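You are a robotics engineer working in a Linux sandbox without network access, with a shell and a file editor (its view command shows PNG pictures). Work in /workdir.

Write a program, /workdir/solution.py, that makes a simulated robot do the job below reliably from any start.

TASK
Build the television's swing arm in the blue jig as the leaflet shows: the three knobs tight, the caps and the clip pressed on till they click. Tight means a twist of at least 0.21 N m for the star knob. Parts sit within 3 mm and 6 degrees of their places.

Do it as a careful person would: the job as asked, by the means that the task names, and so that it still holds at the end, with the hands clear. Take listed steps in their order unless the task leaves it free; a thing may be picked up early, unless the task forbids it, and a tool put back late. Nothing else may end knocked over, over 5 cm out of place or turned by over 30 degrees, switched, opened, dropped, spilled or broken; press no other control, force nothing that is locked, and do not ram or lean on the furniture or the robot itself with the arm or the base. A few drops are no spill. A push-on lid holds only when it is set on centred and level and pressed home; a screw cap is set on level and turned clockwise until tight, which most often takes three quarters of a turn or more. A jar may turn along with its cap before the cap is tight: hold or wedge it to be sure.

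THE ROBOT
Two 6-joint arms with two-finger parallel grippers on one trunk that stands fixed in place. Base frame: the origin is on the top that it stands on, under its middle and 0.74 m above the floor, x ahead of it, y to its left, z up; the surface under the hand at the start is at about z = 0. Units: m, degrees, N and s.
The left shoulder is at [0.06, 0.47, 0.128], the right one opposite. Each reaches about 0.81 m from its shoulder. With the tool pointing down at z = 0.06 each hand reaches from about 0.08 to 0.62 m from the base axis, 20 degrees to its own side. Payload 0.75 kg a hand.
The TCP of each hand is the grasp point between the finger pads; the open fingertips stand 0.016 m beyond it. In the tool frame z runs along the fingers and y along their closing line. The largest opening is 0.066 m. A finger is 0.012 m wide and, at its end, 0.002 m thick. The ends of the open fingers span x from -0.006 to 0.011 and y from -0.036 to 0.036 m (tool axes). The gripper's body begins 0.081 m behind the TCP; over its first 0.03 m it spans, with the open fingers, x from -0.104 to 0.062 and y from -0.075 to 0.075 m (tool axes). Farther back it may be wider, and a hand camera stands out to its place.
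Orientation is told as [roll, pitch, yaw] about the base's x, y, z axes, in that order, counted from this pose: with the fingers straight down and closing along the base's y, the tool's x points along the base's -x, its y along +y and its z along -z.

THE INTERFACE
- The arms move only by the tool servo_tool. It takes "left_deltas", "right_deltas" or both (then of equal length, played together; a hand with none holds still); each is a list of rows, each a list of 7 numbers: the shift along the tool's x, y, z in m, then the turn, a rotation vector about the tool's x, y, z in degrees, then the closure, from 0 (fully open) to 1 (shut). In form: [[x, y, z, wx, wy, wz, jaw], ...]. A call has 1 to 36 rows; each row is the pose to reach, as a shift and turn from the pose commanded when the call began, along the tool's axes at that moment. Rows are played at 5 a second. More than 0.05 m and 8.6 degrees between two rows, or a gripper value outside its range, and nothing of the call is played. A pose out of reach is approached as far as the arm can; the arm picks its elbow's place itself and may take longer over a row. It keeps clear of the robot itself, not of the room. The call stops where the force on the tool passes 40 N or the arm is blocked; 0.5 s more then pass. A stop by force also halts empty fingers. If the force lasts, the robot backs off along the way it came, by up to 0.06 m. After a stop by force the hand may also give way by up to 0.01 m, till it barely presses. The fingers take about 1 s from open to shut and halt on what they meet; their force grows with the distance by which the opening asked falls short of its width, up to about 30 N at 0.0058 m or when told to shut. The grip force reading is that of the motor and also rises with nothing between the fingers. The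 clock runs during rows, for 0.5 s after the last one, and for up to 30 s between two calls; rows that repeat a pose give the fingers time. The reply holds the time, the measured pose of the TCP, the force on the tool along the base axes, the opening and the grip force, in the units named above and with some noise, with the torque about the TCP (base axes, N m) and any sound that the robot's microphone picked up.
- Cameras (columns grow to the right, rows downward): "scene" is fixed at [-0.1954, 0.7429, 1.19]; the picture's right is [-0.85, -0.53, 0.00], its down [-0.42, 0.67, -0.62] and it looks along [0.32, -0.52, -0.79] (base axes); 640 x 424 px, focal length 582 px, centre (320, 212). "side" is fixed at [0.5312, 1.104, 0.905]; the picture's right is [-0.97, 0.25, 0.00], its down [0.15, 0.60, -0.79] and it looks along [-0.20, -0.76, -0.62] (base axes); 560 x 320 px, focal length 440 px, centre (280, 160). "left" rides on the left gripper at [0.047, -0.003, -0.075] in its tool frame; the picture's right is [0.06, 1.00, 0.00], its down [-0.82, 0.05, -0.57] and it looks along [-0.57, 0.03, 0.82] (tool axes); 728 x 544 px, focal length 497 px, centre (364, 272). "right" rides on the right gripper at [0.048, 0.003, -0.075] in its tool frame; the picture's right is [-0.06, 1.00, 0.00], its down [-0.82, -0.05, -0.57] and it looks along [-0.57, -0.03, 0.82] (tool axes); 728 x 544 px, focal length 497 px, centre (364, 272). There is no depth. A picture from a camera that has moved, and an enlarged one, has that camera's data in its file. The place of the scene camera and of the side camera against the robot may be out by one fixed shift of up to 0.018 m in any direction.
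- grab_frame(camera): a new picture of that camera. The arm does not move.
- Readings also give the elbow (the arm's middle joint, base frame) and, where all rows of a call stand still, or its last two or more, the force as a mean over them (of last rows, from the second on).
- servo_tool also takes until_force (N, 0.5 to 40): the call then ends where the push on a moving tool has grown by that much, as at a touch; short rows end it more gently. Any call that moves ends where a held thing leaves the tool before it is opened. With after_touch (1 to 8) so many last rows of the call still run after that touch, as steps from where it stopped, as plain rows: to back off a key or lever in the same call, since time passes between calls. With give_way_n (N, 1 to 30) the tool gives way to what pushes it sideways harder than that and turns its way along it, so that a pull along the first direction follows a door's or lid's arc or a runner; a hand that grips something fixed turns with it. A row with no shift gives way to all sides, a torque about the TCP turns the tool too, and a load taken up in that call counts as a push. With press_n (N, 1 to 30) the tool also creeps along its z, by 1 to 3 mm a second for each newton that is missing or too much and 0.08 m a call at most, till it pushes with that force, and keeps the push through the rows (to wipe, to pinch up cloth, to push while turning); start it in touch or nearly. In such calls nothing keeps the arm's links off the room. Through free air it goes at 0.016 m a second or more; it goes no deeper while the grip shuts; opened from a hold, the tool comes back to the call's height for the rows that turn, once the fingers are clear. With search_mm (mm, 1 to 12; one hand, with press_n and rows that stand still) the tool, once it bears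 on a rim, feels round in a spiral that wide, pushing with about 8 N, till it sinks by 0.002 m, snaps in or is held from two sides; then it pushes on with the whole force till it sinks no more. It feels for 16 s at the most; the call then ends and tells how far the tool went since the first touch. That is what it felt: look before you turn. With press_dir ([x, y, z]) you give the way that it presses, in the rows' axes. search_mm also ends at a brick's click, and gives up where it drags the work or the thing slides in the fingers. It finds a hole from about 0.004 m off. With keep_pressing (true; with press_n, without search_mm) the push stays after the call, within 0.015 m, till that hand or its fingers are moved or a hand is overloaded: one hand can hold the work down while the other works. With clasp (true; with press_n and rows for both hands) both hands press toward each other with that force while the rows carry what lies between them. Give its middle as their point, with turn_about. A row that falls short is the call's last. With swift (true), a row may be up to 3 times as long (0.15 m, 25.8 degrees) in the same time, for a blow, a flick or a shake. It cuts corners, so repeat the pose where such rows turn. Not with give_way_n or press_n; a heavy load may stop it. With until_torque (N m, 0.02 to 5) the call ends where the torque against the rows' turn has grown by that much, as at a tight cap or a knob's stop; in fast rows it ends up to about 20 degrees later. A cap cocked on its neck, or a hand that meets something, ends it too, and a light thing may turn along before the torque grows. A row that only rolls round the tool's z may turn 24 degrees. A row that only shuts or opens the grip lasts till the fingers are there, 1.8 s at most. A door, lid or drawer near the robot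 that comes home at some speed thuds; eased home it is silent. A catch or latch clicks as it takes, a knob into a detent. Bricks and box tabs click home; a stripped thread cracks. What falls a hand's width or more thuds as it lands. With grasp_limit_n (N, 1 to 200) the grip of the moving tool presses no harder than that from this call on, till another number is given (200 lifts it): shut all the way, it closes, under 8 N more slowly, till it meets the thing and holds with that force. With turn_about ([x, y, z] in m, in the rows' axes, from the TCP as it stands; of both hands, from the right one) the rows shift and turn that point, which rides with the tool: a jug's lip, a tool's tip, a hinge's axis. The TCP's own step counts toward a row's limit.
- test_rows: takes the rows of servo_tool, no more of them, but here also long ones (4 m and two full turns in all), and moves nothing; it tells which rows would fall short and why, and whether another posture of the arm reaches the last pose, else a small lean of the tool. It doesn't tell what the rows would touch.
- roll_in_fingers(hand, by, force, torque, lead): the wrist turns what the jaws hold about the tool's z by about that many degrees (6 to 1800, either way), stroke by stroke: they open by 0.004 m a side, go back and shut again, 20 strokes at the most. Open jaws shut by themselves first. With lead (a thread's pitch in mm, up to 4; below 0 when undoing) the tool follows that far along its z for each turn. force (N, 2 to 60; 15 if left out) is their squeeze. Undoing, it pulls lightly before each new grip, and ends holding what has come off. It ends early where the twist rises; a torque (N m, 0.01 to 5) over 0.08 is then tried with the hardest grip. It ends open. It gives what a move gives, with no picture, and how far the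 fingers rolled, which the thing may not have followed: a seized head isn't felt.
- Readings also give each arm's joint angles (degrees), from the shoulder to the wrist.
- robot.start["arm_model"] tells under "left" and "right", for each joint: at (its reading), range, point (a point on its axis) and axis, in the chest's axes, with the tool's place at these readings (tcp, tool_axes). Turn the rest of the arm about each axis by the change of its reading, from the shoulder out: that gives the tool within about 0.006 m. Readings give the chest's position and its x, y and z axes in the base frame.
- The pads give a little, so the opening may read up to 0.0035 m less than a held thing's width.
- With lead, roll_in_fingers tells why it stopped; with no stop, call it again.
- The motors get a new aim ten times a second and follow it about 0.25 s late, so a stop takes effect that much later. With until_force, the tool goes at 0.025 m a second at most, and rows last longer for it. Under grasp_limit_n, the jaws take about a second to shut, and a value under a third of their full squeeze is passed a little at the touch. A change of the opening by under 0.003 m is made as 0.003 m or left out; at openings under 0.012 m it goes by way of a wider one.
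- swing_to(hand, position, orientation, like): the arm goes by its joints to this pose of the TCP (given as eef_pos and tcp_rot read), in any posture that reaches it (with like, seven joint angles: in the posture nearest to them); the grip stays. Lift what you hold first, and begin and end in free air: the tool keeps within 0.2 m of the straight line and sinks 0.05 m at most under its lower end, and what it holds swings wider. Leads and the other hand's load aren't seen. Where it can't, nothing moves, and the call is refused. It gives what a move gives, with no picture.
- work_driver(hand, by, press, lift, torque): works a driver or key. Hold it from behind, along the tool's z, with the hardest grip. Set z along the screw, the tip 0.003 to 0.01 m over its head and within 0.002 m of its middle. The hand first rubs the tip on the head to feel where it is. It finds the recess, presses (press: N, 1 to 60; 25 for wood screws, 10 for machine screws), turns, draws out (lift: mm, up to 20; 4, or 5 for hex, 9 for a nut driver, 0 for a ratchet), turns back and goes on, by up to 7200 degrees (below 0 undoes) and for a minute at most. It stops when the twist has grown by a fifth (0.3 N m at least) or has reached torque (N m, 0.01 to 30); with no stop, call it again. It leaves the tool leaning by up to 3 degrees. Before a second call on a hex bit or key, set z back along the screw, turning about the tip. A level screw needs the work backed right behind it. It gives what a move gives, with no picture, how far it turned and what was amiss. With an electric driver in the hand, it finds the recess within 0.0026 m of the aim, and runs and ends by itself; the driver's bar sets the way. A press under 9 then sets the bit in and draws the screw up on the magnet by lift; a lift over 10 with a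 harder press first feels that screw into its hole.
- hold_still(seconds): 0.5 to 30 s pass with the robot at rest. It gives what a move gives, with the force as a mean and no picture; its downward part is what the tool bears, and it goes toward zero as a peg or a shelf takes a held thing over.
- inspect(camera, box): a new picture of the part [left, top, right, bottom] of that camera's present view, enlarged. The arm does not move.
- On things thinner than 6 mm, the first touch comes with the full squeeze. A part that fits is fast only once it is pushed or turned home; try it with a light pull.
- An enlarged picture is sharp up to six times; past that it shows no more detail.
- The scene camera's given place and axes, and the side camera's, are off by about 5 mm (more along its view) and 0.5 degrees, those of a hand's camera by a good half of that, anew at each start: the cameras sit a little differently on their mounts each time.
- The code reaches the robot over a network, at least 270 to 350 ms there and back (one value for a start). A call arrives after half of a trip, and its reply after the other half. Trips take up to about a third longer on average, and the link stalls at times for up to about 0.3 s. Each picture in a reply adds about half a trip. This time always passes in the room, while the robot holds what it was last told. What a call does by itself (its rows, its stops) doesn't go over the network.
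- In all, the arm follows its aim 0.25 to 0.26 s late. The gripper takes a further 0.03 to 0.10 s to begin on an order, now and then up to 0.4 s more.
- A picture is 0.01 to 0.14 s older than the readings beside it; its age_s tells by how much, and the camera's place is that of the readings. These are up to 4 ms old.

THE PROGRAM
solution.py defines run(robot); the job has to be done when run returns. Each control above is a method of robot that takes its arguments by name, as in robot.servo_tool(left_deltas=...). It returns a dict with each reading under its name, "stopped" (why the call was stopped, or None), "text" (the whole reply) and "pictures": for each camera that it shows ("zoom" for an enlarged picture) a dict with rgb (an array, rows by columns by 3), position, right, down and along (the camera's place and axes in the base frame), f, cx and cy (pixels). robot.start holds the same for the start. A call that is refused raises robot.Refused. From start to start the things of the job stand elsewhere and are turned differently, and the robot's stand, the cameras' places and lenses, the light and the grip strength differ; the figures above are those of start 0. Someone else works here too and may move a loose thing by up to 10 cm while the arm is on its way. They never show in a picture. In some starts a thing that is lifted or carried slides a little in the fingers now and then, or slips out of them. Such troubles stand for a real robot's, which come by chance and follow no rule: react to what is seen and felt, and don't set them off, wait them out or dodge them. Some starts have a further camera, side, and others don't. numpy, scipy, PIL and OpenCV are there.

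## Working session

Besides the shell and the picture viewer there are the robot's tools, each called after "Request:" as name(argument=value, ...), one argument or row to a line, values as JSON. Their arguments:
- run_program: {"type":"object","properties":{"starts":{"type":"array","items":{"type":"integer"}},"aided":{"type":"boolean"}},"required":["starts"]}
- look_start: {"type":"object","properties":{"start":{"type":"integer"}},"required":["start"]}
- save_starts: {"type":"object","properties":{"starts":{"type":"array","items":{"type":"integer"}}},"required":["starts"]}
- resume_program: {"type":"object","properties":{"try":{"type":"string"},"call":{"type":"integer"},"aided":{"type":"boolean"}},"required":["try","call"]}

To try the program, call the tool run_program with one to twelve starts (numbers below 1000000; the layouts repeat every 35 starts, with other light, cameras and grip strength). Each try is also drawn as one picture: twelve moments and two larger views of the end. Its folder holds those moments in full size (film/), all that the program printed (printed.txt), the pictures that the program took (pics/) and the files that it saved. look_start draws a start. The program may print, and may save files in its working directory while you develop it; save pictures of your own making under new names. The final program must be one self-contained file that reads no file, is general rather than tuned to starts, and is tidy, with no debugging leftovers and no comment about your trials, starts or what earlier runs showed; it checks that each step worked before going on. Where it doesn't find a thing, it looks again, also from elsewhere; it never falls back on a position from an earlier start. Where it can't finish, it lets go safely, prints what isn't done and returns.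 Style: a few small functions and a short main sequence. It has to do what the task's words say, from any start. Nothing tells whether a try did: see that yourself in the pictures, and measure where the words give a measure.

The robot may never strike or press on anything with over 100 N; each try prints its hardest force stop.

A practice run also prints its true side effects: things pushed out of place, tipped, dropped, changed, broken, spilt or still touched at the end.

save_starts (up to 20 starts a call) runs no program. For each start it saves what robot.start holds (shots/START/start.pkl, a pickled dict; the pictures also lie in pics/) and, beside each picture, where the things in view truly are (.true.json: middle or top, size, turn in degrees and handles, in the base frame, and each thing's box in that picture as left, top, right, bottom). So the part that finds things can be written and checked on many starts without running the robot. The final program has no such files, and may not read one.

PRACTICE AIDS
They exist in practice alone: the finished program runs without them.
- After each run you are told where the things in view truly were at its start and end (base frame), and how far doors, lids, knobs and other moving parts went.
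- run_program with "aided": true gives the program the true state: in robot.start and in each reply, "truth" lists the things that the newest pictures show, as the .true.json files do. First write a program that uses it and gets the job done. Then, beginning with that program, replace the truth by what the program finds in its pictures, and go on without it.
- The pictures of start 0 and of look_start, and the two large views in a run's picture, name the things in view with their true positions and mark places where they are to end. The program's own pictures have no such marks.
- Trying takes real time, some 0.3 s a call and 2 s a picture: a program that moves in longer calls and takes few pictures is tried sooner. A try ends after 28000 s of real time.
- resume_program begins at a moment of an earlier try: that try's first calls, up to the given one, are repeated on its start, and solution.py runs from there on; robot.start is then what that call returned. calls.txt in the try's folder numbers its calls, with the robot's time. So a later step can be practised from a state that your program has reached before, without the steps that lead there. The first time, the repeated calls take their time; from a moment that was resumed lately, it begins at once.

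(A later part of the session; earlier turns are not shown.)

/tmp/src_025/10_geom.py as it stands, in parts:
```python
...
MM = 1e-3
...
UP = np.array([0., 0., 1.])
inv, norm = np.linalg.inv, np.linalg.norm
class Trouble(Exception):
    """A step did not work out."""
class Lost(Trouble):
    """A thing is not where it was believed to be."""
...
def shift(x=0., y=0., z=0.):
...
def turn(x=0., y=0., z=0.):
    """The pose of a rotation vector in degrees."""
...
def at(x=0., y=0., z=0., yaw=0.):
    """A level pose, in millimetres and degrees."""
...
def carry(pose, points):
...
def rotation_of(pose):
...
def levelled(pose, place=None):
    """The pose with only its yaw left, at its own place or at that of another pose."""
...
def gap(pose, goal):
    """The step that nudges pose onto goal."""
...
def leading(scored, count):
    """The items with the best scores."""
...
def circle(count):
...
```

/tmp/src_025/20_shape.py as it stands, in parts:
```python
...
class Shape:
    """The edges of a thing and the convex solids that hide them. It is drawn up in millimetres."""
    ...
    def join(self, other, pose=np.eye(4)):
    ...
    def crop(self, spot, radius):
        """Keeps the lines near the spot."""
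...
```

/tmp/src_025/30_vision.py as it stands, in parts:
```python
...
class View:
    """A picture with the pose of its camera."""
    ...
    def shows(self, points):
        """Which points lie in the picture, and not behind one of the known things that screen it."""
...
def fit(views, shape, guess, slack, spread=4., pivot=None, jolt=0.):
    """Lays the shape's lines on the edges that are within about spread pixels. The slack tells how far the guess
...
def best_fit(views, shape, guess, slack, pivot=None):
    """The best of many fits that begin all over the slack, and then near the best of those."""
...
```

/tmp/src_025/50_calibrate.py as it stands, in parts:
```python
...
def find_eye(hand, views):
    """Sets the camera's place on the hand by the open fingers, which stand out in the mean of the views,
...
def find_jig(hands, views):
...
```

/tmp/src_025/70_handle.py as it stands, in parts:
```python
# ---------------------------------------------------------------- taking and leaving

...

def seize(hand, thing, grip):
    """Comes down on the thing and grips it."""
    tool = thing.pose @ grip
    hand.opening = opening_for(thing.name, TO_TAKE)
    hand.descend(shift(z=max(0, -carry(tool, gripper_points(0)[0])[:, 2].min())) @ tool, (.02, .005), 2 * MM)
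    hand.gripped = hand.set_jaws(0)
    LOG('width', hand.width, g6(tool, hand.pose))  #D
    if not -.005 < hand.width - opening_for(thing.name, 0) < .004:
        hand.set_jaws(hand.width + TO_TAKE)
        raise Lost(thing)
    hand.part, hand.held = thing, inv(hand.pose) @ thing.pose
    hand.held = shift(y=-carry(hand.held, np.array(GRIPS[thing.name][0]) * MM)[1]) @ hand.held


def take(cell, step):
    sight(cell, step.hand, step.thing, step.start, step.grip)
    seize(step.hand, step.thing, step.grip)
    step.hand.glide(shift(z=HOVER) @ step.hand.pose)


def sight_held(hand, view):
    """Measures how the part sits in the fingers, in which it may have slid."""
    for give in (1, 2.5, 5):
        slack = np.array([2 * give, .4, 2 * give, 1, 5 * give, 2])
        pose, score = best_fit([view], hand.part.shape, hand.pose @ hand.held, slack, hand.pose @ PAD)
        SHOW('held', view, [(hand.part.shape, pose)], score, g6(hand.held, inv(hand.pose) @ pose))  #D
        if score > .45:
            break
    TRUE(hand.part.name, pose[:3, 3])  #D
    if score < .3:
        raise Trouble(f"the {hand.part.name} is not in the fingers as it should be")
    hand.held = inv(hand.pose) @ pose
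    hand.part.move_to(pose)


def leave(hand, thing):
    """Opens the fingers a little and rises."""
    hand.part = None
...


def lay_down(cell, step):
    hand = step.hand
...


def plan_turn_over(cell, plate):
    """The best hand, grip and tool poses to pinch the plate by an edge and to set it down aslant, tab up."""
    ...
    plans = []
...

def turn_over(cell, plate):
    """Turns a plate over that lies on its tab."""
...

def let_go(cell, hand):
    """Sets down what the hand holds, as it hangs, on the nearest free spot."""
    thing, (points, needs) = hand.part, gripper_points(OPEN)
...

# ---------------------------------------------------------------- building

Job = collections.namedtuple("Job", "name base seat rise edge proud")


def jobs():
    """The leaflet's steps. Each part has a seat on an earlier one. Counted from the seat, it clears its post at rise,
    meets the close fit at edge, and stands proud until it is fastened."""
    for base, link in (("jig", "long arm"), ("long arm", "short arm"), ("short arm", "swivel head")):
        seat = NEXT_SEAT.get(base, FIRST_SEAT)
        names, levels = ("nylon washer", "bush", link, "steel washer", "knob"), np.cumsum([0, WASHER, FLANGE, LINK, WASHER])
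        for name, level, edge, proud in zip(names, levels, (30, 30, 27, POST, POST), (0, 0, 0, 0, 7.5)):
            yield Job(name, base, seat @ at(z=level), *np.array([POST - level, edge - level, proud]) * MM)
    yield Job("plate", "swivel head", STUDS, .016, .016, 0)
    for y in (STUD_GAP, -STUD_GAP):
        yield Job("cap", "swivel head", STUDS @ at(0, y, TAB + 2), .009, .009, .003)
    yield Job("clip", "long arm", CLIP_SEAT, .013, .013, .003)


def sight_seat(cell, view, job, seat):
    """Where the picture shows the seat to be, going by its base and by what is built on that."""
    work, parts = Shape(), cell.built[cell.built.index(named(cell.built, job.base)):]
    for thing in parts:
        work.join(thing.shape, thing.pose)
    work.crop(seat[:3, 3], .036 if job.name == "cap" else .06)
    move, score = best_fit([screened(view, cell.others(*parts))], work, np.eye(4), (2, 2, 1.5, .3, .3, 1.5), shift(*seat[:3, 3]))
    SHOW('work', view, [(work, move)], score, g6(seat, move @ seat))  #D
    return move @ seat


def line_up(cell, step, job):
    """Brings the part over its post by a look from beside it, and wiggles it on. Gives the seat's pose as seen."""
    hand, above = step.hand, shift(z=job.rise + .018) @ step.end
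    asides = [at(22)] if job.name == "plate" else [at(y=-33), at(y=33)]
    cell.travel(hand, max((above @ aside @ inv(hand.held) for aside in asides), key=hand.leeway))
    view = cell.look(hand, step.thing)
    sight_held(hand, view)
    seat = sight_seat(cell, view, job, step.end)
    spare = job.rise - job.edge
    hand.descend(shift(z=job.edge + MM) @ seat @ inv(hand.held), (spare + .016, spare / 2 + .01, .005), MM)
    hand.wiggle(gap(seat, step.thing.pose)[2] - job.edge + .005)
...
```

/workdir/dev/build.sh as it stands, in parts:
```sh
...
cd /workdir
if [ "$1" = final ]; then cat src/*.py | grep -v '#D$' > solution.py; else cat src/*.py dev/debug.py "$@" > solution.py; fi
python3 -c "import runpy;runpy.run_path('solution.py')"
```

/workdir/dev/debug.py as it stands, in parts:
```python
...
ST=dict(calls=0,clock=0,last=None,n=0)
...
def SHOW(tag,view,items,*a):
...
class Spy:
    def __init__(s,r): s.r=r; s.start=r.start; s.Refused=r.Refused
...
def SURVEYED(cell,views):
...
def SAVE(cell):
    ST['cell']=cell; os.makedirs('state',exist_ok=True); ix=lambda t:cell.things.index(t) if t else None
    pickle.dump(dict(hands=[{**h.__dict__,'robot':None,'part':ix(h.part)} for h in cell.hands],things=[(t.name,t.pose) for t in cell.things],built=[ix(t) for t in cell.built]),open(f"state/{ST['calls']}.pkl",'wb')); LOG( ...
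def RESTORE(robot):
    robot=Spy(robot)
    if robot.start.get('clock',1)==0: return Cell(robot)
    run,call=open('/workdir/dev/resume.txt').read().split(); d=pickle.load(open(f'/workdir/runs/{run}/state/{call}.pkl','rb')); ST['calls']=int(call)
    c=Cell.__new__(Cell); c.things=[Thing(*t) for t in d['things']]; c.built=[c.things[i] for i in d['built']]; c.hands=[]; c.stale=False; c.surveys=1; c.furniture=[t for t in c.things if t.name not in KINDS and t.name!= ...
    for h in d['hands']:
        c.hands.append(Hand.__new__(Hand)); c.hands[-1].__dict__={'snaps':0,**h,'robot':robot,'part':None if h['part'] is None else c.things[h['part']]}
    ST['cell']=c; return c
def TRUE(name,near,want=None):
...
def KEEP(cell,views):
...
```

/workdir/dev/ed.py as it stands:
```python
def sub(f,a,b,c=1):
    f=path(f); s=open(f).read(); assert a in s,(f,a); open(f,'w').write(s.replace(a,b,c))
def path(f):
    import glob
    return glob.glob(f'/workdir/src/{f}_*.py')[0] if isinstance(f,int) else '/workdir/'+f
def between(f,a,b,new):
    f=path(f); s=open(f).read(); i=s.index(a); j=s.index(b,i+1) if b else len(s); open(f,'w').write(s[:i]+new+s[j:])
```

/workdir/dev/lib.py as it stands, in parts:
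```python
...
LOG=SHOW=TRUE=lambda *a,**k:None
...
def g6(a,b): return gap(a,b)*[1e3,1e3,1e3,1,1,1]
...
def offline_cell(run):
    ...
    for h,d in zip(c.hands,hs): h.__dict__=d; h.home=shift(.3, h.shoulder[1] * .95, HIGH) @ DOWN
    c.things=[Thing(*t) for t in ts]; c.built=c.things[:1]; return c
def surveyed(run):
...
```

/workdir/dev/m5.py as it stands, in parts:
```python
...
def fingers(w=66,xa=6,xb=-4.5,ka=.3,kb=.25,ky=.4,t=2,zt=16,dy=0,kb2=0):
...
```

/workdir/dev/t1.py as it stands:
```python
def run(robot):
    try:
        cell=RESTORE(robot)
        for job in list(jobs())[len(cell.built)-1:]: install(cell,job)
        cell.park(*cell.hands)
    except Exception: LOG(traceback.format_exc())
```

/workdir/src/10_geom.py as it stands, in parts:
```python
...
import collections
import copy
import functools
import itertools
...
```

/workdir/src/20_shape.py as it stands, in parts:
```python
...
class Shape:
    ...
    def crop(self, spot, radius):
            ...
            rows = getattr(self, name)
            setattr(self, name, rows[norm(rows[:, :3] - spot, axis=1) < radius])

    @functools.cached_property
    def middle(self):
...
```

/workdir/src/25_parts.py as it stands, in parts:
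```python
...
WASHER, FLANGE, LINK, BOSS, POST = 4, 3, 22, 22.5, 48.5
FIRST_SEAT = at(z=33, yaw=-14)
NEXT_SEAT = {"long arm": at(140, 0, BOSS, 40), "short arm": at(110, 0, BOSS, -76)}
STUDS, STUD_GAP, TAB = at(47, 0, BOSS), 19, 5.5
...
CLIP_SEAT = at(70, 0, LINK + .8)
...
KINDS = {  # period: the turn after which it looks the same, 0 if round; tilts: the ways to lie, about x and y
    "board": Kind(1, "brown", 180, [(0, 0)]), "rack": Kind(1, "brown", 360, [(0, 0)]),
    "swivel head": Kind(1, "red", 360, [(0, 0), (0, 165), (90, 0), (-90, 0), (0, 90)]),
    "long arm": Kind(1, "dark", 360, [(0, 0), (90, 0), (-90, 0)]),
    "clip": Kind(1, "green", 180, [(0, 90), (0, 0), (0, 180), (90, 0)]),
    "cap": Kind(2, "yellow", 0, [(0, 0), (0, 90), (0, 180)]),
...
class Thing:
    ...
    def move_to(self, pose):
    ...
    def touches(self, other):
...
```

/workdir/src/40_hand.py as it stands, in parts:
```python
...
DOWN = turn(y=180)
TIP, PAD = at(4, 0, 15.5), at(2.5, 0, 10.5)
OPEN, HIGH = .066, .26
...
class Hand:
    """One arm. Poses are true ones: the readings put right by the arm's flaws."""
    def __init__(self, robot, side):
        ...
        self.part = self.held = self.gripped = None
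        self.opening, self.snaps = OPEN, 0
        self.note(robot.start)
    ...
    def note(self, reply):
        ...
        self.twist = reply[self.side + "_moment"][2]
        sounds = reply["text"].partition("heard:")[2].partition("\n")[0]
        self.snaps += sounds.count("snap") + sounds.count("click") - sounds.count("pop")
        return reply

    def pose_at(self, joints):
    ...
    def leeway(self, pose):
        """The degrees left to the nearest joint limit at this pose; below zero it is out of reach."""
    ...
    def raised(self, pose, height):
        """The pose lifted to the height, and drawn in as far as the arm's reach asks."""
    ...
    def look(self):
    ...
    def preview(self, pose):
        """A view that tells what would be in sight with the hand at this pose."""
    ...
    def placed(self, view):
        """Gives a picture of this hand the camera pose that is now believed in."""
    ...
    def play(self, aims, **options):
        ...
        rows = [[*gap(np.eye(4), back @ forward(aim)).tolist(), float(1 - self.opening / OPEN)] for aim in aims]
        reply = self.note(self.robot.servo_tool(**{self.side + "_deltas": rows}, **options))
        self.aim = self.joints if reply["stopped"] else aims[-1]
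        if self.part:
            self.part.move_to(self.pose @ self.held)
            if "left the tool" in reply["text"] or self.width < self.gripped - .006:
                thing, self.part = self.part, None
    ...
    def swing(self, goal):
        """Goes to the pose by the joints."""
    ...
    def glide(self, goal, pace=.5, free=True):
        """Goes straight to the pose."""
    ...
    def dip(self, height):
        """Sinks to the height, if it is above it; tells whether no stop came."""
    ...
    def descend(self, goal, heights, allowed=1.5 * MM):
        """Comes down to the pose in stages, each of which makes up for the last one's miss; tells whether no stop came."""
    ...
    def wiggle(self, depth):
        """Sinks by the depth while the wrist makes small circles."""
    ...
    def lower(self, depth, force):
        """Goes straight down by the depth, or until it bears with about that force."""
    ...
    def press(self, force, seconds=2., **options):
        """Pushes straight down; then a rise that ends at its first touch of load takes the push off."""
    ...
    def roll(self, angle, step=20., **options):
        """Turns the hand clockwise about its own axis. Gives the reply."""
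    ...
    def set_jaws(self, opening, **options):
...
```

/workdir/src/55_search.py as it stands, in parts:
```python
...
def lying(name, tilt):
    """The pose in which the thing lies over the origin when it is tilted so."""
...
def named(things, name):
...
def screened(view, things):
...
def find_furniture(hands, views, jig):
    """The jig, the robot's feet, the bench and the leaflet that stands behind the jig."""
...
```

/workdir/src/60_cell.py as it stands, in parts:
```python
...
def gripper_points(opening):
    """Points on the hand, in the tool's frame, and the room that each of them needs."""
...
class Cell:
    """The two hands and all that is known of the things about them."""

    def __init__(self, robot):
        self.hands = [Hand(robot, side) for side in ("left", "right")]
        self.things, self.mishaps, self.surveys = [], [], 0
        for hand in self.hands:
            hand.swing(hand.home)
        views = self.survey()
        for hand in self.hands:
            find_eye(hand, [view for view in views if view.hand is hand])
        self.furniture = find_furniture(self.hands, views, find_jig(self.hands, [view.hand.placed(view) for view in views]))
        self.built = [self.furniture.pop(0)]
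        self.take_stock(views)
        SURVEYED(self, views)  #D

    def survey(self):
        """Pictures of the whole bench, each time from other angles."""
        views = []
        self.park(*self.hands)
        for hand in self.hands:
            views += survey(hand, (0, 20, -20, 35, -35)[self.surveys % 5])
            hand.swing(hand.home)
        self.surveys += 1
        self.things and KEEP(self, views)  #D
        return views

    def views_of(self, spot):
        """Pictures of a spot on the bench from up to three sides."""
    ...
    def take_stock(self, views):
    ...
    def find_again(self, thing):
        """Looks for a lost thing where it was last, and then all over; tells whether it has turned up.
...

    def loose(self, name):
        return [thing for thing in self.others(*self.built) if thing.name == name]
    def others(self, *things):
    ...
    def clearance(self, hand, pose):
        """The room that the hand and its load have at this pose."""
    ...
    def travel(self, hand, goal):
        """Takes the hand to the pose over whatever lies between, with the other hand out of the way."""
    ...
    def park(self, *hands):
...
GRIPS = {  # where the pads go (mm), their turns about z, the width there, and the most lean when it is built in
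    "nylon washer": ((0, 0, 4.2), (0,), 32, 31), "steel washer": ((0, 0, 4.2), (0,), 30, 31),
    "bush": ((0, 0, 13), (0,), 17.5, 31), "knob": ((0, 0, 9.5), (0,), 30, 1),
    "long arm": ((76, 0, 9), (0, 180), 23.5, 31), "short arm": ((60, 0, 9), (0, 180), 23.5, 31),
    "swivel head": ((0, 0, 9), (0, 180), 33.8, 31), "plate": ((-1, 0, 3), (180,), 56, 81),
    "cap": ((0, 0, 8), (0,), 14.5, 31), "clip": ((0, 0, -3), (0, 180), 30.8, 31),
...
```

View /workdir/view/a.png

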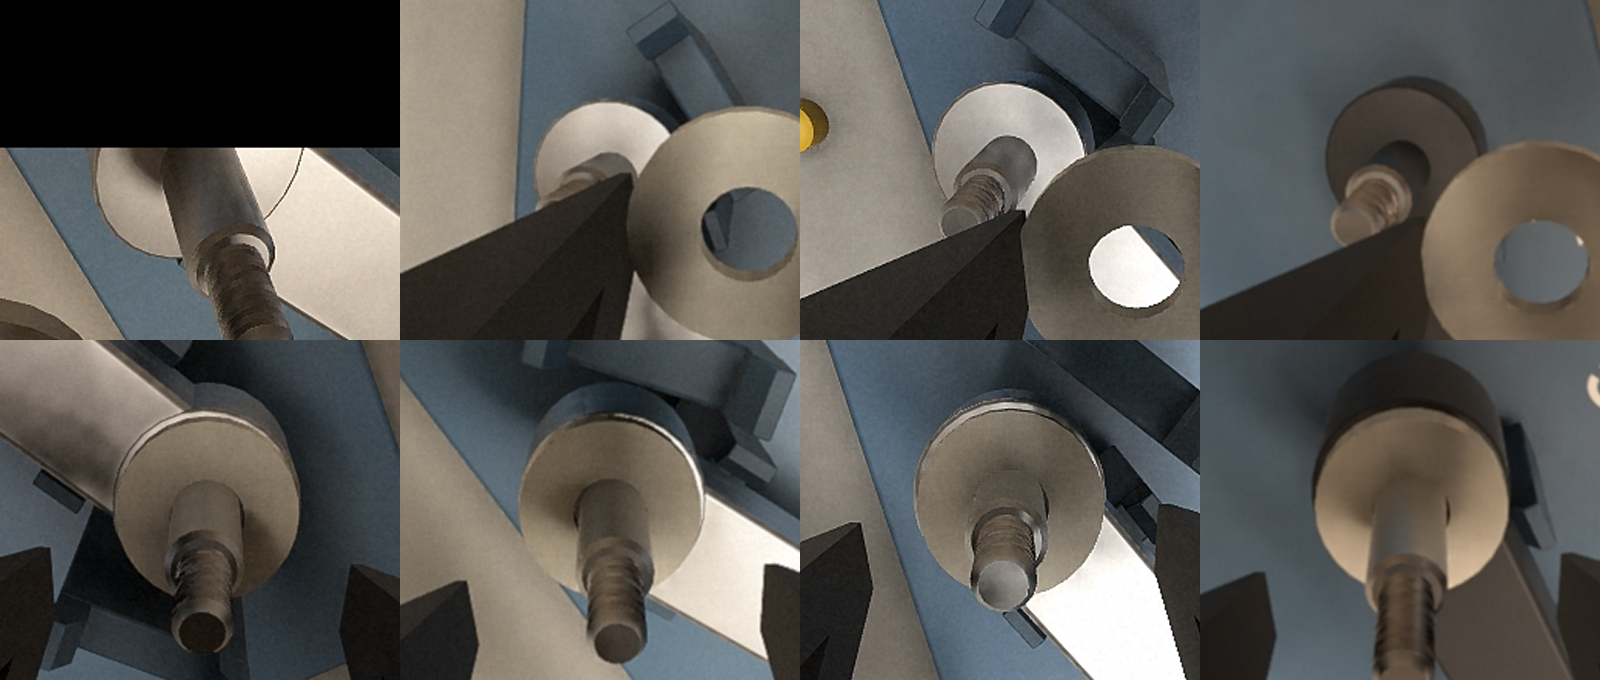

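```bash
cd /workdir && grep -h -E "TRUE.*(clip|cap|plate).*ERR" runs/025_*/log.txt | cut -c1-200; for r in 2 18 29; do grep -h "_work" runs/025_start$r/log.txt | tail -1; done; grep -h "heard" runs/025_*/log.txt | sed 's/^[^]]*]//' | sort | uniq -c
```

```text
[809 2158s]   TRUE television plate [0.317, 0.04, 0.13] -139.0 tilt 0 [0.082, 0.178] ERR [4.3 0.7 1.7]
[887 2277s]   TRUE television plate [0.313, -0.061, 0.13] -141.0 tilt 2 [0.082, 0.179] ERR [0.4 0.2 2.7]
[774 2078s]   TRUE television plate [0.315, -0.063, 0.13] -138.0 tilt 1 [0.082, 0.179] ERR [1.1 1.2 1.1]
[1094 2875s] 4b_work 0.811 [-1.4 -1.  -2.2  0.2  0.9 -0.9]
[899 2386s] b_work 0.865 [ 1.6 -0.3  1.1  0.2  0.4  0.1]
[934 2493s] b_work 0.7537 [ 0.2 -0.2  0.4 -0.2 -0.7  0.1]
      2  SOUND heard: pop
     10  SOUND heard: snap
      1  SOUND heard: thud
```

```bash
cd /workdir/dev && python3 e1.py 025
```

```text
nominal-true | held err | seat err | rel
ny1 14 [  0.4  -0.1  -1.0  -1.3  -0.1  -0.6  -0.9   0.3  -1.2   0.3   0.1  -0.6   0.6] sd [  0.4   0.7   0.6]
bu1 10 [  0.4  -0.3  -1.6  -1.2  -0.1  -0.7  -0.7  -0.6  -1.2   0.5   0.0  -0.7   0.7] sd [  0.5   0.7   0.8]
LA  8 [ -0.7  -1.1  -0.7  -1.0   0.3  -0.7  -0.3   1.1  -0.7   0.6   0.8  -0.0   0.7] sd [  0.6   1.5   0.9]
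st1 13 [  0.4  -0.4  -1.0  -0.4   0.1  -0.5  -1.3  -0.0  -0.7  -0.7   0.1   0.4   0.6] sd [  1.0   1.1   2.0]
K1  9 [  0.4  -0.1  -0.5  -1.2   0.3  -1.3  -0.8   0.7  -0.3   0.0   0.6   0.9   0.6] sd [  0.5   0.5   0.6]
ny2 10 [  0.8  -1.3  -0.5  -1.1   0.2  -1.0  -1.5  -0.4  -0.6  -0.1  -0.4   0.5   0.7] sd [  0.8   0.6   0.7]
bu2 9 [  1.3  -0.7  -1.1  -0.7  -0.3  -0.9  -0.8  -0.1  -0.0  -0.0   0.2   0.8   0.7] sd [  0.9   0.7   1.1]
st2 12 [  2.3  -1.6  -0.5  -1.2  -0.2  -1.1  -1.8  -0.8  -0.5  -0.8  -0.7   1.0   0.6] sd [  1.2   1.3   2.9]
K2  9 [  1.6  -1.4   0.0  -1.2  -0.4  -1.3   0.2  -0.5   0.1   0.9  -0.5   1.2   0.6] sd [  1.0   1.2   1.3]
ny3 13 [ -0.0  -0.9  -1.5  -0.9  -0.3  -1.4   0.6  -0.2  -3.4   0.9   0.1  -2.4   0.7] sd [  1.2   1.0   1.2]
bu3 6 [  0.1  -1.0  -1.1  -0.8  -0.3  -0.9  -1.3  -0.2  -0.4  -0.6  -0.5   0.5   0.6] sd [  0.9   1.0   0.7]
HD  9 [ -0.2  -1.7  -1.1  -1.2   0.3  -0.6  -0.9  -0.2  -1.2  -0.6   0.2  -0.6   0.6] sd [  1.3   0.7   1.1]
st3 5 [ -0.1  -0.6  -1.5  -0.7  -0.2  -1.2  -0.4  -0.7  -0.9   0.3   0.1   0.2   0.7] sd [  0.9   0.9   0.5]
K3  4 [  0.3  -0.4  -1.0  -0.5  -0.6  -1.3   0.2   0.0  -0.0   0.7  -0.2   1.3   0.6] sd [  1.0   1.2   0.7]
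PL  5 [  0.3  -1.1  -1.5  -1.7   0.2  -0.4  -0.9   0.1  -2.2   0.0   0.9  -0.6   0.6] sd [  1.2   0.9   1.4]
```

```bash
cd /workdir/dev && cat > /tmp/ed1.py <<'EOF'
from ed import *
between(70,'def seize(','def take(','''def seize(hand, thing, grip):
    """Comes down on the thing and grips it."""
    tool, floor = thing.pose @ grip, min(0, carry(thing.pose, thing.shape.points)[:, 2].min()) - MM
    tool = shift(z=max(0, floor - carry(tool, gripper_points(0)[0])[:, 2].min())) @ tool
    hand.opening = opening_for(thing.name, TO_TAKE)
    if not hand.descend(tool, (.02, .005), 2 * MM) or norm(gap(tool, hand.pose)[:3]) > .0065:
        LOG('missed', g6(tool, hand.pose))  #D
        raise Trouble(f"the {hand.side} hand does not get at the {thing.name}")
    hand.gripped = hand.set_jaws(0)
    LOG('width', hand.width, g6(tool, hand.pose))  #D
    if not -.005 < hand.width - opening_for(thing.name, 0) < .004:
        hand.set_jaws(hand.width + TO_TAKE)
        raise Lost(thing)
    hand.part, hand.held = thing, inv(hand.pose) @ thing.pose
    hand.held = shift(y=-carry(hand.held, np.array(GRIPS[thing.name][0]) * MM)[1]) @ hand.held


''')
between(70,'def sight_held(','def leave(','''def sight_held(hand, view):
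    """Measures how the part sits in the fingers, in which it may have slid. Tells whether it shows there."""
    guess, fits = hand.pose @ hand.held, []
    for give in (1, 2.5, 5):
        if all(score < .5 for _, score in fits):
            pose, score = best_fit([view], hand.part.shape, guess, (2 * give, .4, 2 * give, 1, 5 * give, 2), hand.pose @ PAD)
            fits.append((pose, score - .02 * (give - 1)))
    pose, score = max(fits, key=second)
    SHOW('held', view, [(hand.part.shape, pose)], score, g6(hand.held, inv(hand.pose) @ pose))  #D
    TRUE(hand.part.name, pose[:3, 3])  #D
    if score > .3:
        hand.held = inv(hand.pose) @ pose
        hand.part.move_to(pose)
    return score > .3


''')
between(70,'def lay_down(','def plan_turn_over(','''def lay_down(cell, hand, end):
    thing = hand.part
    cell.travel(hand, shift(z=HOVER) @ end @ inv(hand.held))
    sight_held(hand, cell.look(hand, thing))
    hand.descend(shift(z=-MM) @ end @ inv(hand.held), (.02, .006), 3 * MM)
    LOG('laid', g6(end, hand.pose @ hand.held))  #D
    leave(hand, thing)
    thing.move_to(end)


def let_go(cell, hand):
    """Lays down what the hand holds: as it usually lies if the hand can do that, and else as it hangs."""
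    thing, rests = hand.part, rest_poses(cell, hand.part)
    ends = [(pose @ turn(z=yaw), 0) for pose in rests for yaw in range(0, 360, KINDS[thing.name].period or 20)]
    ends += [(shift(*carry(pose, thing.shape.middle)[:2]) @ turn(z=yaw) @ lying(thing.name, rotation_of(thing.pose)), -3)
             for pose in rests[::3] for yaw in range(0, 360, 45)]
    hold = best_tool(cell, hand, thing, [(end @ inv(hand.held), own) for end, own in ends], opening_for(thing.name, TO_LEAVE))
    LOG('let go', thing.name, hold and hold.worth)  #D
    if hold:
        lay_down(cell, hand, hold.pose @ hand.held)
    else:
        cell.travel(hand, shift(z=-.1) @ hand.home)
        hand.lower(.14, 10)
        leave(hand, thing)


''')
between(70,'def let_go(cell, hand):\n    """Sets down','# ------','')
between(70,'# ---------------------------------------------------------------- building',None,'')
open('/workdir/src/80_build.py','w').write('''# ---------------------------------------------------------------- building

Job = collections.namedtuple("Job", "name base seat rise edge proud")
SNAPPING = ("cap", "clip")


def jobs():
    """The leaflet's steps. Each part has a seat on an earlier one. Counted from the seat, it clears its post at rise,
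    meets the close fit at edge, and stands proud until it is fastened."""
    for base, link in (("jig", "long arm"), ("long arm", "short arm"), ("short arm", "swivel head")):
        seat = NEXT_SEAT.get(base, FIRST_SEAT)
        names, levels = ("nylon washer", "bush", link, "steel washer", "knob"), np.cumsum([0, WASHER, FLANGE, LINK, WASHER])
        for name, level, edge, proud in zip(names, levels, (30, 30, 27, POST, POST), (0, 0, 0, 0, 7.5)):
            yield Job(name, base, seat @ at(z=level), *np.array([POST - level, edge - level, proud]) * MM)
    yield Job("plate", "swivel head", STUDS, .016, .016, 0)
    for y in (STUD_GAP, -STUD_GAP):
        yield Job("cap", "swivel head", STUDS @ at(0, y, TAB + 2), .009, .009, .003)
    yield Job("clip", "long arm", CLIP_SEAT, .013, .013, .003)


def look_at_seat(cell, step, job, tool, attempt):
    """A picture from where the seat shows well, above and beside the hand's pose there. Each attempt has its own place."""
    hand, places = step.hand, []
    rings = ((.006, job.rise), (.012, job.rise), (.05 if job.name == "clip" else .018, 0))
    marks = carry(step.end, np.concatenate([circle(12) * radius + UP * height for radius, height in rings]))
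    for x, y in itertools.product(range(-80, 81, 20), (-33, -18, 0, 18, 33)):
        pose, halfway = (step.end @ at(x * k, y * k, job.rise / MM + 18) @ inv(step.end) @ tool for k in (1, .5))
        screens = [Thing(job.name, pose @ hand.held)] * bool(hand.part) + [thing for thing in cell.built if thing.name == "plate"]
        ease = min(hand.leeway(pose) / 4, cell.clearance(hand, pose) / .004, cell.clearance(hand, halfway) / .004, 1)
        places.append((pose, screened(hand.preview(pose), screens).shows(marks).mean() + ease - np.hypot(x, y) / 250))
    LOG('vantage', [(*(inv(step.end) @ p @ inv(tool) @ step.end / MM)[:2, 3].round().astype(int).tolist(), round(float(s), 2)) for p, s in sorted(places, key=second)[::-1][attempt:attempt + 1]])  #D
    cell.travel(hand, leading(places, attempt + 1)[-1])
    return cell.look(hand, step.thing)


def sight_seat(cell, step, job, view):
    """Where the picture shows the seat to be, going by its base and by what has been put on that."""
    work, parts = Shape(), cell.built[cell.built.index(named(cell.built, job.base)):] + [step.thing] * (not step.hand.part)
    for thing in parts:
        work.join(thing.shape, thing.pose)
    work.crop(step.end[:3, 3], {"cap": .036, "clip": .075}.get(job.name, .06))
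    move, score = best_fit([screened(view, cell.others(*parts))], work, np.eye(4), (2, 2, .3, .3, .3, 1.5), shift(*step.end[:3, 3]))
    SHOW('work' if step.hand.part else 'stack', view, [(work, move)], score, g6(step.end, move @ step.end))  #D
    return move @ step.end if score > .3 else step.end


def tool_for(cell, step, seat):
    """The hand's pose with its part on the seat, as long as the part has not slid too far for that."""
    hand, tool = step.hand, seat @ inv(step.hand.held)
    LOG('  tool', hand.leeway(tool), lean_of(tool), cell.clearance(hand, shift(z=.005) @ tool))  #D
    if hand.leeway(tool) < -3 or lean_of(tool) > GRIPS[step.thing.name][3] + 10 or cell.clearance(hand, shift(z=.005) @ tool) < -.005:
        raise Trouble(f"the {step.thing.name} sits askew in the fingers")
    return tool


def line_up(cell, step, job, attempt):
    """Brings the part over its post by a look from beside it, and wiggles it on. Gives the seat's pose as seen."""
    hand, spare = step.hand, job.rise - job.edge
    view = look_at_seat(cell, step, job, tool_for(cell, step, step.end), attempt)
    if not sight_held(hand, view):
        raise Trouble(f"the {job.name} does not show in the fingers")
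    seat = sight_seat(cell, step, job, view)
    tool = shift(z=job.edge + MM) @ seat @ inv(step.end) @ tool_for(cell, step, step.end)
    if not hand.descend(tool, (spare + .016, spare / 2 + .01, .005), MM):
        raise Trouble(f"the {job.name} is held up above its post")
    hand.wiggle(gap(seat, step.thing.pose)[2] - job.edge + .005)
    LOG('wiggled', g6(seat, step.thing.pose) - (0, 0, job.edge / MM, 0, 0, 0))  #D
    return seat


def is_on(thing, job, seat):
    """Whether the part is at least half way down the close fit."""
    miss = gap(seat, thing.pose)
    return norm(miss[:2]) < (.0022 if job.name == "clip" else .004) and miss[2] < (job.edge + job.proud + MM) / 2


def feel_down(hand, job, seat, caught):
    """Lets the part sink along its post, feeling for the way if it has caught. Light parts tip under a firm push."""
    height, search = gap(seat, hand.part.pose)[2], {"search_mm": 4} if caught else {}
    if job.name in NEXT_SEAT:
        hand.lower(height + .003, 10)
        hand.press(22, **search)
    elif height > job.proud + MM:
        hand.press(2, 3, **search)
    LOG('down', 'search' * caught, g6(seat, hand.part.pose))  #D


def set_on(cell, step, job, seat):
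    """Gets the held part down its post. Gives the seat's pose as last seen."""
    hand, thing = step.hand, step.thing
    for attempt in range(4):
        if not is_on(thing, job, seat):
            seat = line_up(cell, step, job, attempt)
        caught = gap(seat, thing.pose)[2] > job.edge - .0015
        for _ in range(3):
            feel_down(hand, job, seat, caught)
            sight_held(hand, cell.look(hand, thing))
            LOG('DOWN', job.name, g6(seat, thing.pose))  #D
            miss, caught = gap(seat, thing.pose), not is_on(thing, job, seat)
            if norm(miss[:2]) > .004 or miss[2] < job.proud + .004:
                break
        if not caught:
            return seat
        hand.wiggle(min(miss[2] - job.edge, 0) - .003)
    raise Trouble(f"the {job.name} does not go on")


def screw_down(hand, seat):
    """Turns the knob down in strokes that end on a lobe's pitch. Tells whether it has come tight."""
    hand.part = None
    for stroke in range(14):
        if hand.roll(155 - hand.aim[5], until_torque=.25)["stopped"]:
            for _ in range(8):
                hand.roll(3, 2)
                LOG('  twist', hand.twist, hand.joints[5])  #D
                if hand.twist > .33:
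                    hand.roll(-2)
                    return True
        LOG('  stroke', hand.twist, g6(seat, hand.pose @ at(z=15.5))[:3], hand.width)  #D
        hand.set_jaws(opening_for("knob", .014))
        hand.roll(-60 * ((hand.aim[5] + 160) // 60), 23)
        if gap(seat, hand.pose @ TIP)[2] < .0025:
            hand.glide(shift(z=.012) @ hand.pose, .2)
        hand.dip(seat[2, 3] + TIP[2, 3] + max(.007, .011 - stroke * MM))
        hand.set_jaws(0)
    return False


def mount(cell, step, job, seat):
    """Gets the part onto its seat, screws it down if it is a knob, and lets go. Tells whether all that seemed to work."""
    hand, thing = step.hand, step.thing
    try:
        if not hand.part:
            cell.travel(hand, thing.pose @ step.grip @ shift(z=-HOVER))
            seize(hand, thing, step.grip)
        seat = set_on(cell, step, job, seat)
        worked = job.name != "knob" or screw_down(hand, seat)
    except Lost:
        LOG('slipped', g6(seat, thing.pose))  #D
        if norm(gap(seat, thing.pose)[:2]) > .015:
            raise
        worked = False
    leave(hand, thing)
    return worked


def sight_left(cell, step, job):
    """Looks, if need be from several places, how the part lies that was let go at its post.
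    Gives the seat's pose as seen, and whether the part is down on it."""
    thing, near, sightings = step.thing, Shape().join(step.thing.shape).crop(0, .06), []
    slack = (.7, .7, 2, 3, 3, 15 if job.name == "knob" else 2)
    thing.move_to(step.end)
    for attempt in range(3):
        view = look_at_seat(cell, step, job, step.end @ step.grip, attempt)
        seat = sight_seat(cell, step, job, view)
        guesses = [shift(z=job.edge * share) @ seat for share in (0, .5, 1)]
        fits = [best_fit([screened(view, cell.others(thing))], near, guess, slack, guess) for guess in guesses]
        pose, score = max(fits, key=lambda fit: fit[1] - 8 * abs(gap(seat, fit[0])[2]))
        SHOW('sits', view, [(thing.shape, pose)], score, g6(seat, pose), [round(float(f[1]), 2) for f in fits])  #D
        TRUE(thing.name, thing.middle, carry(step.end, thing.shape.middle))  #D
        down = gap(seat, pose)[2] < .005 + job.proud * (job.name in SNAPPING) and lean_of(pose @ DOWN) < 12
        sightings += [(score + down, pose, seat, down)] * bool(score > .45)
        if score > .45 and down:
            break
    if not sightings:
        raise Lost(thing)
    _, pose, seat, down = max(sightings, key=first)
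    thing.move_to(pose)
    return seat, down


def press_on(cell, hand, thing, force):
    """Presses on the part with the shut fingers."""
    top, hand.opening = shift(*thing.pose[:3, 3] + UP * .018), 0
    tools = [top @ turn(z=yaw) @ turn(y=lean) @ DOWN @ inv(TIP) for yaw in range(0, 360, 10) for lean in range(-30, 31, 5)]
    hold = best_tool(cell, hand, thing, [(tool, -norm(gap(hand.pose, tool)) / 400 - lean_of(tool) / 30) for tool in tools], 0)
    if not hold:
        raise Trouble(f"the {hand.side} hand cannot press on the {thing.name}")
    cell.travel(hand, shift(z=.03) @ hold.pose)
    hand.descend(hold.pose, (.014, .004))
    hand.press(force, 3)
    LOG('snaps', cell.heard("snap"), lean_of(hold.pose), g6(thing.pose, hand.pose @ TIP @ DOWN))  #D
    hand.glide(hand.raised(hand.pose, hand.pose[2, 3] + HOVER))


def press_home(cell, hand, thing):
    """Presses the part on till it clicks, and any earlier cap that may have popped off. Tells whether they all hold."""
    for force, part in itertools.product((20, 30), [thing] + [cap for cap in cell.built if cap.name == "cap"]):
        if cell.heard("snap", "click") <= cell.heard("pop") and (part is thing or cell.heard("pop")):
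            press_on(cell, hand, part, force)
    return cell.heard("snap", "click") > cell.heard("pop")


def build_in(cell, step, job):
    """Mounts the held part, and goes back to it until it is seen to be home."""
    thing, seat = step.thing, step.end
    for _ in range(3):
        worked = mount(cell, step, job, seat)
        if not worked and "washer" in job.name:  # It looks much like the face that it lies on, so the bench has to tell.
            if cell.find_again(thing):
                raise Trouble(f"the {job.name} has fallen off its post")
            cell.things.append(thing)
        seat, down = sight_left(cell, step, job)
        if down and (press_home(cell, step.hand, thing) if job.name in SNAPPING else worked or job.name != "knob"):
            thing.move_to(levelled(thing.pose, step.end))
            cell.built.append(thing)
            SAVE(cell)  #D
            return
    raise Trouble(f"the {job.name} does not go home")


def advance(cell, job):
    """Makes one move toward the job: frees a hand, looks for the part, lays it down for a new grip or builds it in."""
    for hand in cell.hands:
        if hand.part:
            let_go(cell, hand)
    goal, things = named(cell.built, job.base).pose @ job.seat, cell.loose(job.name)
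    things = [thing for thing in things if norm(gap(goal, thing.pose)[:3] * (1, 1, .3)) < .015] or things
    if not things:
        cell.take_stock(cell.survey())
        raise Trouble(f"no {job.name} is in sight")
    for plate in cell.loose("plate"):
        if plate.pose[2, 0] > .3 and all(plate.touches(thing) for thing in things):
            return turn_over(cell, plate)
    step = next_step(cell, things, goal, job.rise + .018)
    take(cell, step)
    if step.final:
        build_in(cell, step, job)
    else:
        lay_down(cell, step.hand, step.end)


def install(cell, job):
    """Works at the job until its part is built in, shunning the poses at which something has gone wrong."""
    count, lost, cell.mishaps = len(cell.built), None, []
    for hand in cell.hands:
        hand.sounds = ""
    for _ in range(24):
        try:
            if lost:
                cell.find_again(lost)
            lost = None
            advance(cell, job)
        except Trouble as trouble:
            LOG('TROUBLE', trouble)  #D
            lost = trouble.thing if isinstance(trouble, Lost) else lost
            cell.mishaps.append(max(cell.hands, key=lambda hand: hand.away).pose)
            if len(cell.mishaps) > 7:
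                raise
        if len(cell.built) > count:
            return
    raise Trouble(f"the {job.name} does not get to its place")


def clear_away(cell):
    """Lays down whatever is still held and takes both hands away from the work."""
    for hand in cell.hands * 3:
        with contextlib.suppress(Trouble):
            if hand.part:
                let_go(cell, hand)
            cell.park(hand)


def run(robot):
    cell, todo = Cell(robot), list(jobs())
    try:
        cell.get_bearings()
        while todo:
            install(cell, todo[0])
            todo.pop(0)
    except Trouble as trouble:
        print(f"Stopped because {trouble}. Not built in: {', '.join(job.name for job in todo)}.")
    clear_away(cell)
''')
sub(10,'import copy\n','import contextlib\nimport copy\n')
sub(20,'''axis=1) < radius])
''','''axis=1) < radius])
        return self
''')
sub(40,'self.opening, self.snaps = OPEN, 0','self.opening, self.sounds = OPEN, ""')
sub(40,'''        sounds = reply["text"].partition("heard:")[2].partition("\\n")[0]
        self.snaps += sounds.count("snap") + sounds.count("click") - sounds.count("pop")
''','''        self.sounds += reply["text"].partition("heard:")[2].partition("\\n")[0]
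''')
sub(40,'''        reply = self.note(self.robot.servo_tool(**{self.side + "_deltas": rows}, **options))
''','''        try:
            reply = self.note(self.robot.servo_tool(**{self.side + "_deltas": rows}, **options))
        except self.robot.Refused as refusal:
            raise Trouble(f"a move was refused ({refusal})") from refusal
''')
between(60,'    def __init__(self, robot):','    def survey(','''    def __init__(self, robot):
        self.hands = [Hand(robot, side) for side in ("left", "right")]
        self.things, self.furniture, self.built, self.mishaps, self.surveys = [], [], [], [], 0

    def get_bearings(self):
        """Finds the cameras' places, the arms' flaws, the jig and all the things."""
        views = []
        while not self.built:
            try:
                views += self.survey()
                for hand in self.hands:
                    find_eye(hand, [view for view in views if view.hand is hand])
                jig = find_jig(self.hands, [view.hand.placed(view) for view in views])
                self.furniture = find_furniture(self.hands, views, jig)
                self.built = [self.furniture.pop(0)]
            except Trouble:
                if self.surveys > 3:
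                    raise
        self.take_stock(views)
        SURVEYED(self, views)  #D

''')
between(60,'    def survey(','    def views_of(','''    def survey(self):
        """Pictures of the whole bench, each time from other angles."""
        views, self.surveys = [], self.surveys + 1
        self.park(*self.hands)
        for hand in self.hands:
            hand.opening = OPEN
            views += survey(hand, (-35, 0, 20, -20, 35)[self.surveys % 5])
            hand.swing(hand.home)
        self.things and KEEP(self, views)  #D
        return views

''')
sub(60,'    def loose(self, name):','''    def heard(self, *words):
        return sum(hand.sounds.count(word) for hand in self.hands for word in words)

    def loose(self, name):''')
sub('dev/debug.py',"'robot':None,'part':ix(h.part)}","'robot':None,'first_view':dict(h.first_view.__dict__,rgb=None),'part':ix(h.part)}")
sub('dev/debug.py',"if robot.start.get('clock',1)==0: return Cell(robot)","if robot.start.get('clock',1)==0: c=ST['cell']=Cell(robot); c.get_bearings(); return c")
sub('dev/debug.py',"c.stale=False;","c.mishaps=[];")
sub('dev/debug.py',"c.things[h['part']]}\n","c.things[h['part']]}; v=c.hands[-1].first_view=View.__new__(View); v.__dict__=dict(h.get('first_view',dict(f=497,centre=np.array([363.5,271.5]))),rgb=np.zeros((544,728,3),np.uint8))\n")
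sub('dev/debug.py',"{'snaps':0,","{'sounds':'',")
sub('dev/lib.py',"c.built=c.things[:1]; return c","c.built=c.things[:1]; c.mishaps=[]; return c")
open('/workdir/dev/t1.py','w').write('''def run(robot):
    try:
        cell=RESTORE(robot)
        for job in list(jobs())[len(cell.built)-1:]: install(cell,job)
    except Exception: LOG(traceback.format_exc())
    try: clear_away(ST['cell'])
    except Exception: LOG(traceback.format_exc())
''')
EOF
PYTHONPATH=. python3 /tmp/ed1.py && cd .. && dev/build.sh dev/t1.py && tail -20 src/70_handle.py && cd dev && (time python3 p1.py 0 011_start0 011_start3 011_start5 011_start8 011_start11 > /tmp/p1a & python3 p1.py 0 011_start12 011_start21 011_start22 010_start16 010_start26 > /tmp/p1b; wait); cat /tmp/p1a /tmp/p1b | sed -E 's/(nylon washer|steel washer|bush|knob) [lr] -?0\.[0-9] f [0-9]+>[0-9]+ +\| //g'
```

```text
    SHOW('pinch', cell.look(hand, plate), [(plate.shape, plate.pose)], hand.joints)  #D
    for back in (.02, 0):
        hand.glide(start @ shift(z=-back), .2)
    LOG('pinch', g6(start, hand.pose), hand.force)  #D
    if hand.set_jaws(0) < MM:
        hand.set_jaws(PINCH)
        raise Lost(plate)
    LOG('width', hand.width, g6(start, hand.pose), hand.force)  #D
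    hand.part, hand.held, hand.gripped = plate, inv(grip), 0
    hand.glide(hand.raised(hand.pose, .13), .2)
    SHOW('pinched', cell.look(hand, plate), [(plate.shape, plate.pose)], hand.width)  #D
    cell.travel(hand, shift(z=HOVER) @ end)
    hand.descend(end, (.02, .006), 4 * MM)
    SHOW('slant', cell.look(hand, plate), [(plate.shape, plate.pose)], hand.width, hand.force)  #D
    hand.part = None
    hand.set_jaws(OPEN)
    hand.glide(hand.pose @ shift(z=-HOVER), .2)
    cell.find_again(plate)
Still running in the background as job /tmp/bash_jobs.1000/6aef6c014cae (pid 8505).
```

```bash
ls -la /tmp/cell_*; cat /tmp/p1a /tmp/p1b | cut -c1-1500; ps aux | grep p1.py | head
```

```text
-rw-r--r-- 1 agent agent 6288 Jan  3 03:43 /tmp/cell_010_start16.pkl
-rw-r--r-- 1 agent agent 6286 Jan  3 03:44 /tmp/cell_010_start26.pkl
-rw-r--r-- 1 agent agent 6455 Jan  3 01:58 /tmp/cell_011_start0.pkl
-rw-r--r-- 1 agent agent 6455 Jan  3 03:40 /tmp/cell_011_start11.pkl
-rw-r--r-- 1 agent agent 6455 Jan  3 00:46 /tmp/cell_011_start12.pkl
-rw-r--r-- 1 agent agent 6455 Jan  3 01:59 /tmp/cell_011_start21.pkl
-rw-r--r-- 1 agent agent 6455 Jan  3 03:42 /tmp/cell_011_start22.pkl
-rw-r--r-- 1 agent agent 6455 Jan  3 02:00 /tmp/cell_011_start3.pkl
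-rw-r--r-- 1 agent agent 6285 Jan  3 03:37 /tmp/cell_011_start5.pkl
-rw-r--r-- 1 agent agent 6455 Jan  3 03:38 /tmp/cell_011_start8.pkl
agent     8543  0.0  0.0   4320  2664 ?        S    06:50   0:00 grep p1.py
```

```bash
cat /tmp/p1a /tmp/p1b | sed -E 's/(nylon washer|steel washer|bush|knob) [lr] -?0\.[0-9] f [0-9]+>[0-9]+ +\| //g; s/nylon washer/ny/g; s/steel washer/st/g; s/  +/ /g'
```

```text
 011_start0 ny r -1.6 0>0 17 0 | 18s bush r -1.2 f 30>30 | long arm l -0.2 f 0>0 | st r -1.5 0>0 17 0 | 20s knob r -1.0 0>0 17 0 | 11s short arm l -0.7 f 19>19 | ny r -2.0 f 20>19 | 13s FAIL swivel head knob r -1.3 10>10 17 0 | 11s plate l -5.2 0>0 11 -8 | plate r -4.0 f 60>29 | cap r -0.7 f 20>19 | cap r -0.8 f 19>19 | clip l -4.8 0>0 21 -2 | clip r -3.8 45>44 21 -3 | clip l -0.1 f 0>0 | 92s 
 011_start3 long arm r -0.0 f 0>0 | short arm l -1.1 0>0 17 -5 | short arm r -0.1 f 0>0 | ny r -1.2 f 0>0 | swivel head l -1.1 0>0 19 0 | swivel head r -0.0 f 0>0 | 10s plate l -5.6 30>29 10 6 | plate r -3.0 f 60>30 | cap r -0.6 f 19>20 | cap r -0.7 f 20>20 | clip l -4.9 9>10 21 -2 | clip r -3.7 45>44 21 -3 | clip r -0.0 f 0>0 | 91s 
 011_start5 long arm l -0.0 f 0>0 | knob r -1.1 0>0 11 6 | 14s short arm l -1.2 0>0 16 8 | short arm r -0.1 f 0>0 | ny r -1.2 f 0>0 | bush r -1.1 f 30>29 | swivel head l -1.1 0>0 12 -1 | swivel head r -0.0 f 0>0 | 9s FAIL plate cap r -0.2 f 0>0 | cap r -1.1 f 29>30 | clip l -5.4 0>0 10 6 | clip r -4.6 45>44 39 0 | clip r -0.0 f 0>0 | 81s 
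 011_start8 ny r -1.6 0>0 17 0 | 18s bush r -1.1 0>0 17 0 | 33s long arm l -0.2 f 0>0 | st r -1.5 0>0 17 0 | 14s knob r -1.0 0>0 21 -3 | 13s short arm l -0.2 f 0>0 | st r -1.0 f 19>19 | knob r -1.2 9>10 21 -3 | 11s ny r -1.1 f 0>0 | bush r -1.2 f 29>29 | swivel head l -1.1 0>0 17 2 | swivel head r -0.0 f 0>0 | knob r -1.2 10>10 17 0 | 11s FAIL plate tabdown cap l -2.1 f 29>29 | 28s cap l -1.4 f 29>29 | 27s clip l -5.2 0>0 44 34 | clip l -4.1 50>39 44 34 | clip l -0.0 f 0>0 | 74s 
 011_start11 ny r -1.6 0>0 17 0 | 17s bush r -1.1 0>0 17 0 | 38s long arm l -0.6 f 19>19 | st r -1.5 0>0 17 0 | knob r -1.0 0>0 21 -3 | short arm l -0.0 f 0>0 | st r -1.0 f 20>19 | knob r -1.2 9>10 21 -3 | ny r -1.1 f 0>0 | swivel head l -2.7 0>0 13 0 | swivel head r -0.0 f 0>0 | knob r -1.5 19>19 17 0 | FAIL plate tabdown cap l -2.1 f 29>29 | 12s cap l -1.3 f 20>19 | 11s clip l -5.4 0>0 17 0 | clip r -4.2 50>39 21 3 | clip l -0.2 f 0>0 | 35s 
 011_start12 long arm r -0.0 f 0>0 | short arm l -1.3 0>0 10 0 | short arm r -0.1 f 0>0 | ny r -1.2 f 0>0 | swivel head l -3.5 28>29 15 5 | swivel head r -0.0 f 0>0 | 9s plate l -4.8 0>0 14 14 | plate r -3.6 f 50>39 | cap r -0.6 f 19>19 | cap r -0.6 f 19>19 | clip l -3.8 45>44 15 3 | clip r -0.0 f 0>0 | 35s 
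 011_start21 ny r -1.6 0>0 17 0 | 19s long arm l -2.3 f 19>20 | st r -1.5 0>0 17 0 | 17s knob r -1.0 0>0 17 0 | 13s short arm l -0.6 f 20>20 | ny r -1.1 f 0>0 | swivel head l -3.4 40>39 12 1 | swivel head r -0.1 f 10>10 | 8s knob r -4.0 39>39 21 -3 | 12s plate l -8.4 18>20 13 0 | plate l -6.3 19>19 11 -5 | plate r -3.9 f 60>30 | cap r -0.7 f 19>20 | cap l -1.7 10>10 17 0 | cap r -0.6 f 19>20 | 31s clip r -3.8 44>44 21 -3 | clip l -0.1 f 0>0 | 47s 
 011_start22 long arm r -2.8 29>29 16 0 | long arm r -0.0 f 0>0 | short arm l -1.3 f 29>30 | ny r -1.1 f 0>0 | swivel head l -1.3 10>10 13 0 | swivel head r -0.1 f 0>0 | 11s FAIL plate tabdown cap r -0.7 f 20>19 | cap r -0.8 f 19>19 | clip r -4.8 44>44 38 -21 | clip r -0.1 f 0>0 | 39s 
 010_start16 ny r -1.6 0>0 17 -3 | 14s bush r -1.2 f 29>30 | long arm l -0.2 f 0>0 | st r -1.5 0>0 17 -3 | 15s knob r -1.0 0>0 21 0 | 15s ny r -1.7 f 10>10 | 14s short arm l -0.6 f 20>19 | st r -2.0 f 9>10 | 11s FAIL ny 10s FAIL bush swivel head l -1.4 0>0 18 -1 | swivel head r -0.1 f 0>0 | FAIL st 10s knob r -2.2 30>29 17 -3 | 11s FAIL plate tabdown cap r -0.6 f 19>19 | cap r -0.6 f 19>19 | clip l -4.7 0>0 45 6 | clip r -3.7 45>44 21 -3 | clip l -0.1 f 0>0 | 69s 
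 010_start26 ny r -1.6 0>0 17 0 | 17s long arm l -0.1 f 0>0 | st r -1.5 0>0 17 0 | 14s knob r -1.0 0>0 17 0 | 15s short arm l -0.1 f 0>0 | st r -1.0 f 20>19 | knob r -1.0 0>0 17 0 | 11s ny r -1.1 f 0>0 | swivel head l -1.0 0>0 17 2 | swivel head r -0.0 f 0>0 | 8s plate r -6.2 22>20 12 0 | plate l -3.6 f 30>59 | cap r -1.5 f 10>10 | 32s cap l -2.1 f 29>29 | 23s clip l -5.3 0>0 17 0 | clip l -4.2 50>39 21 3 | clip l -0.2 f 0>0 | 82s 
```

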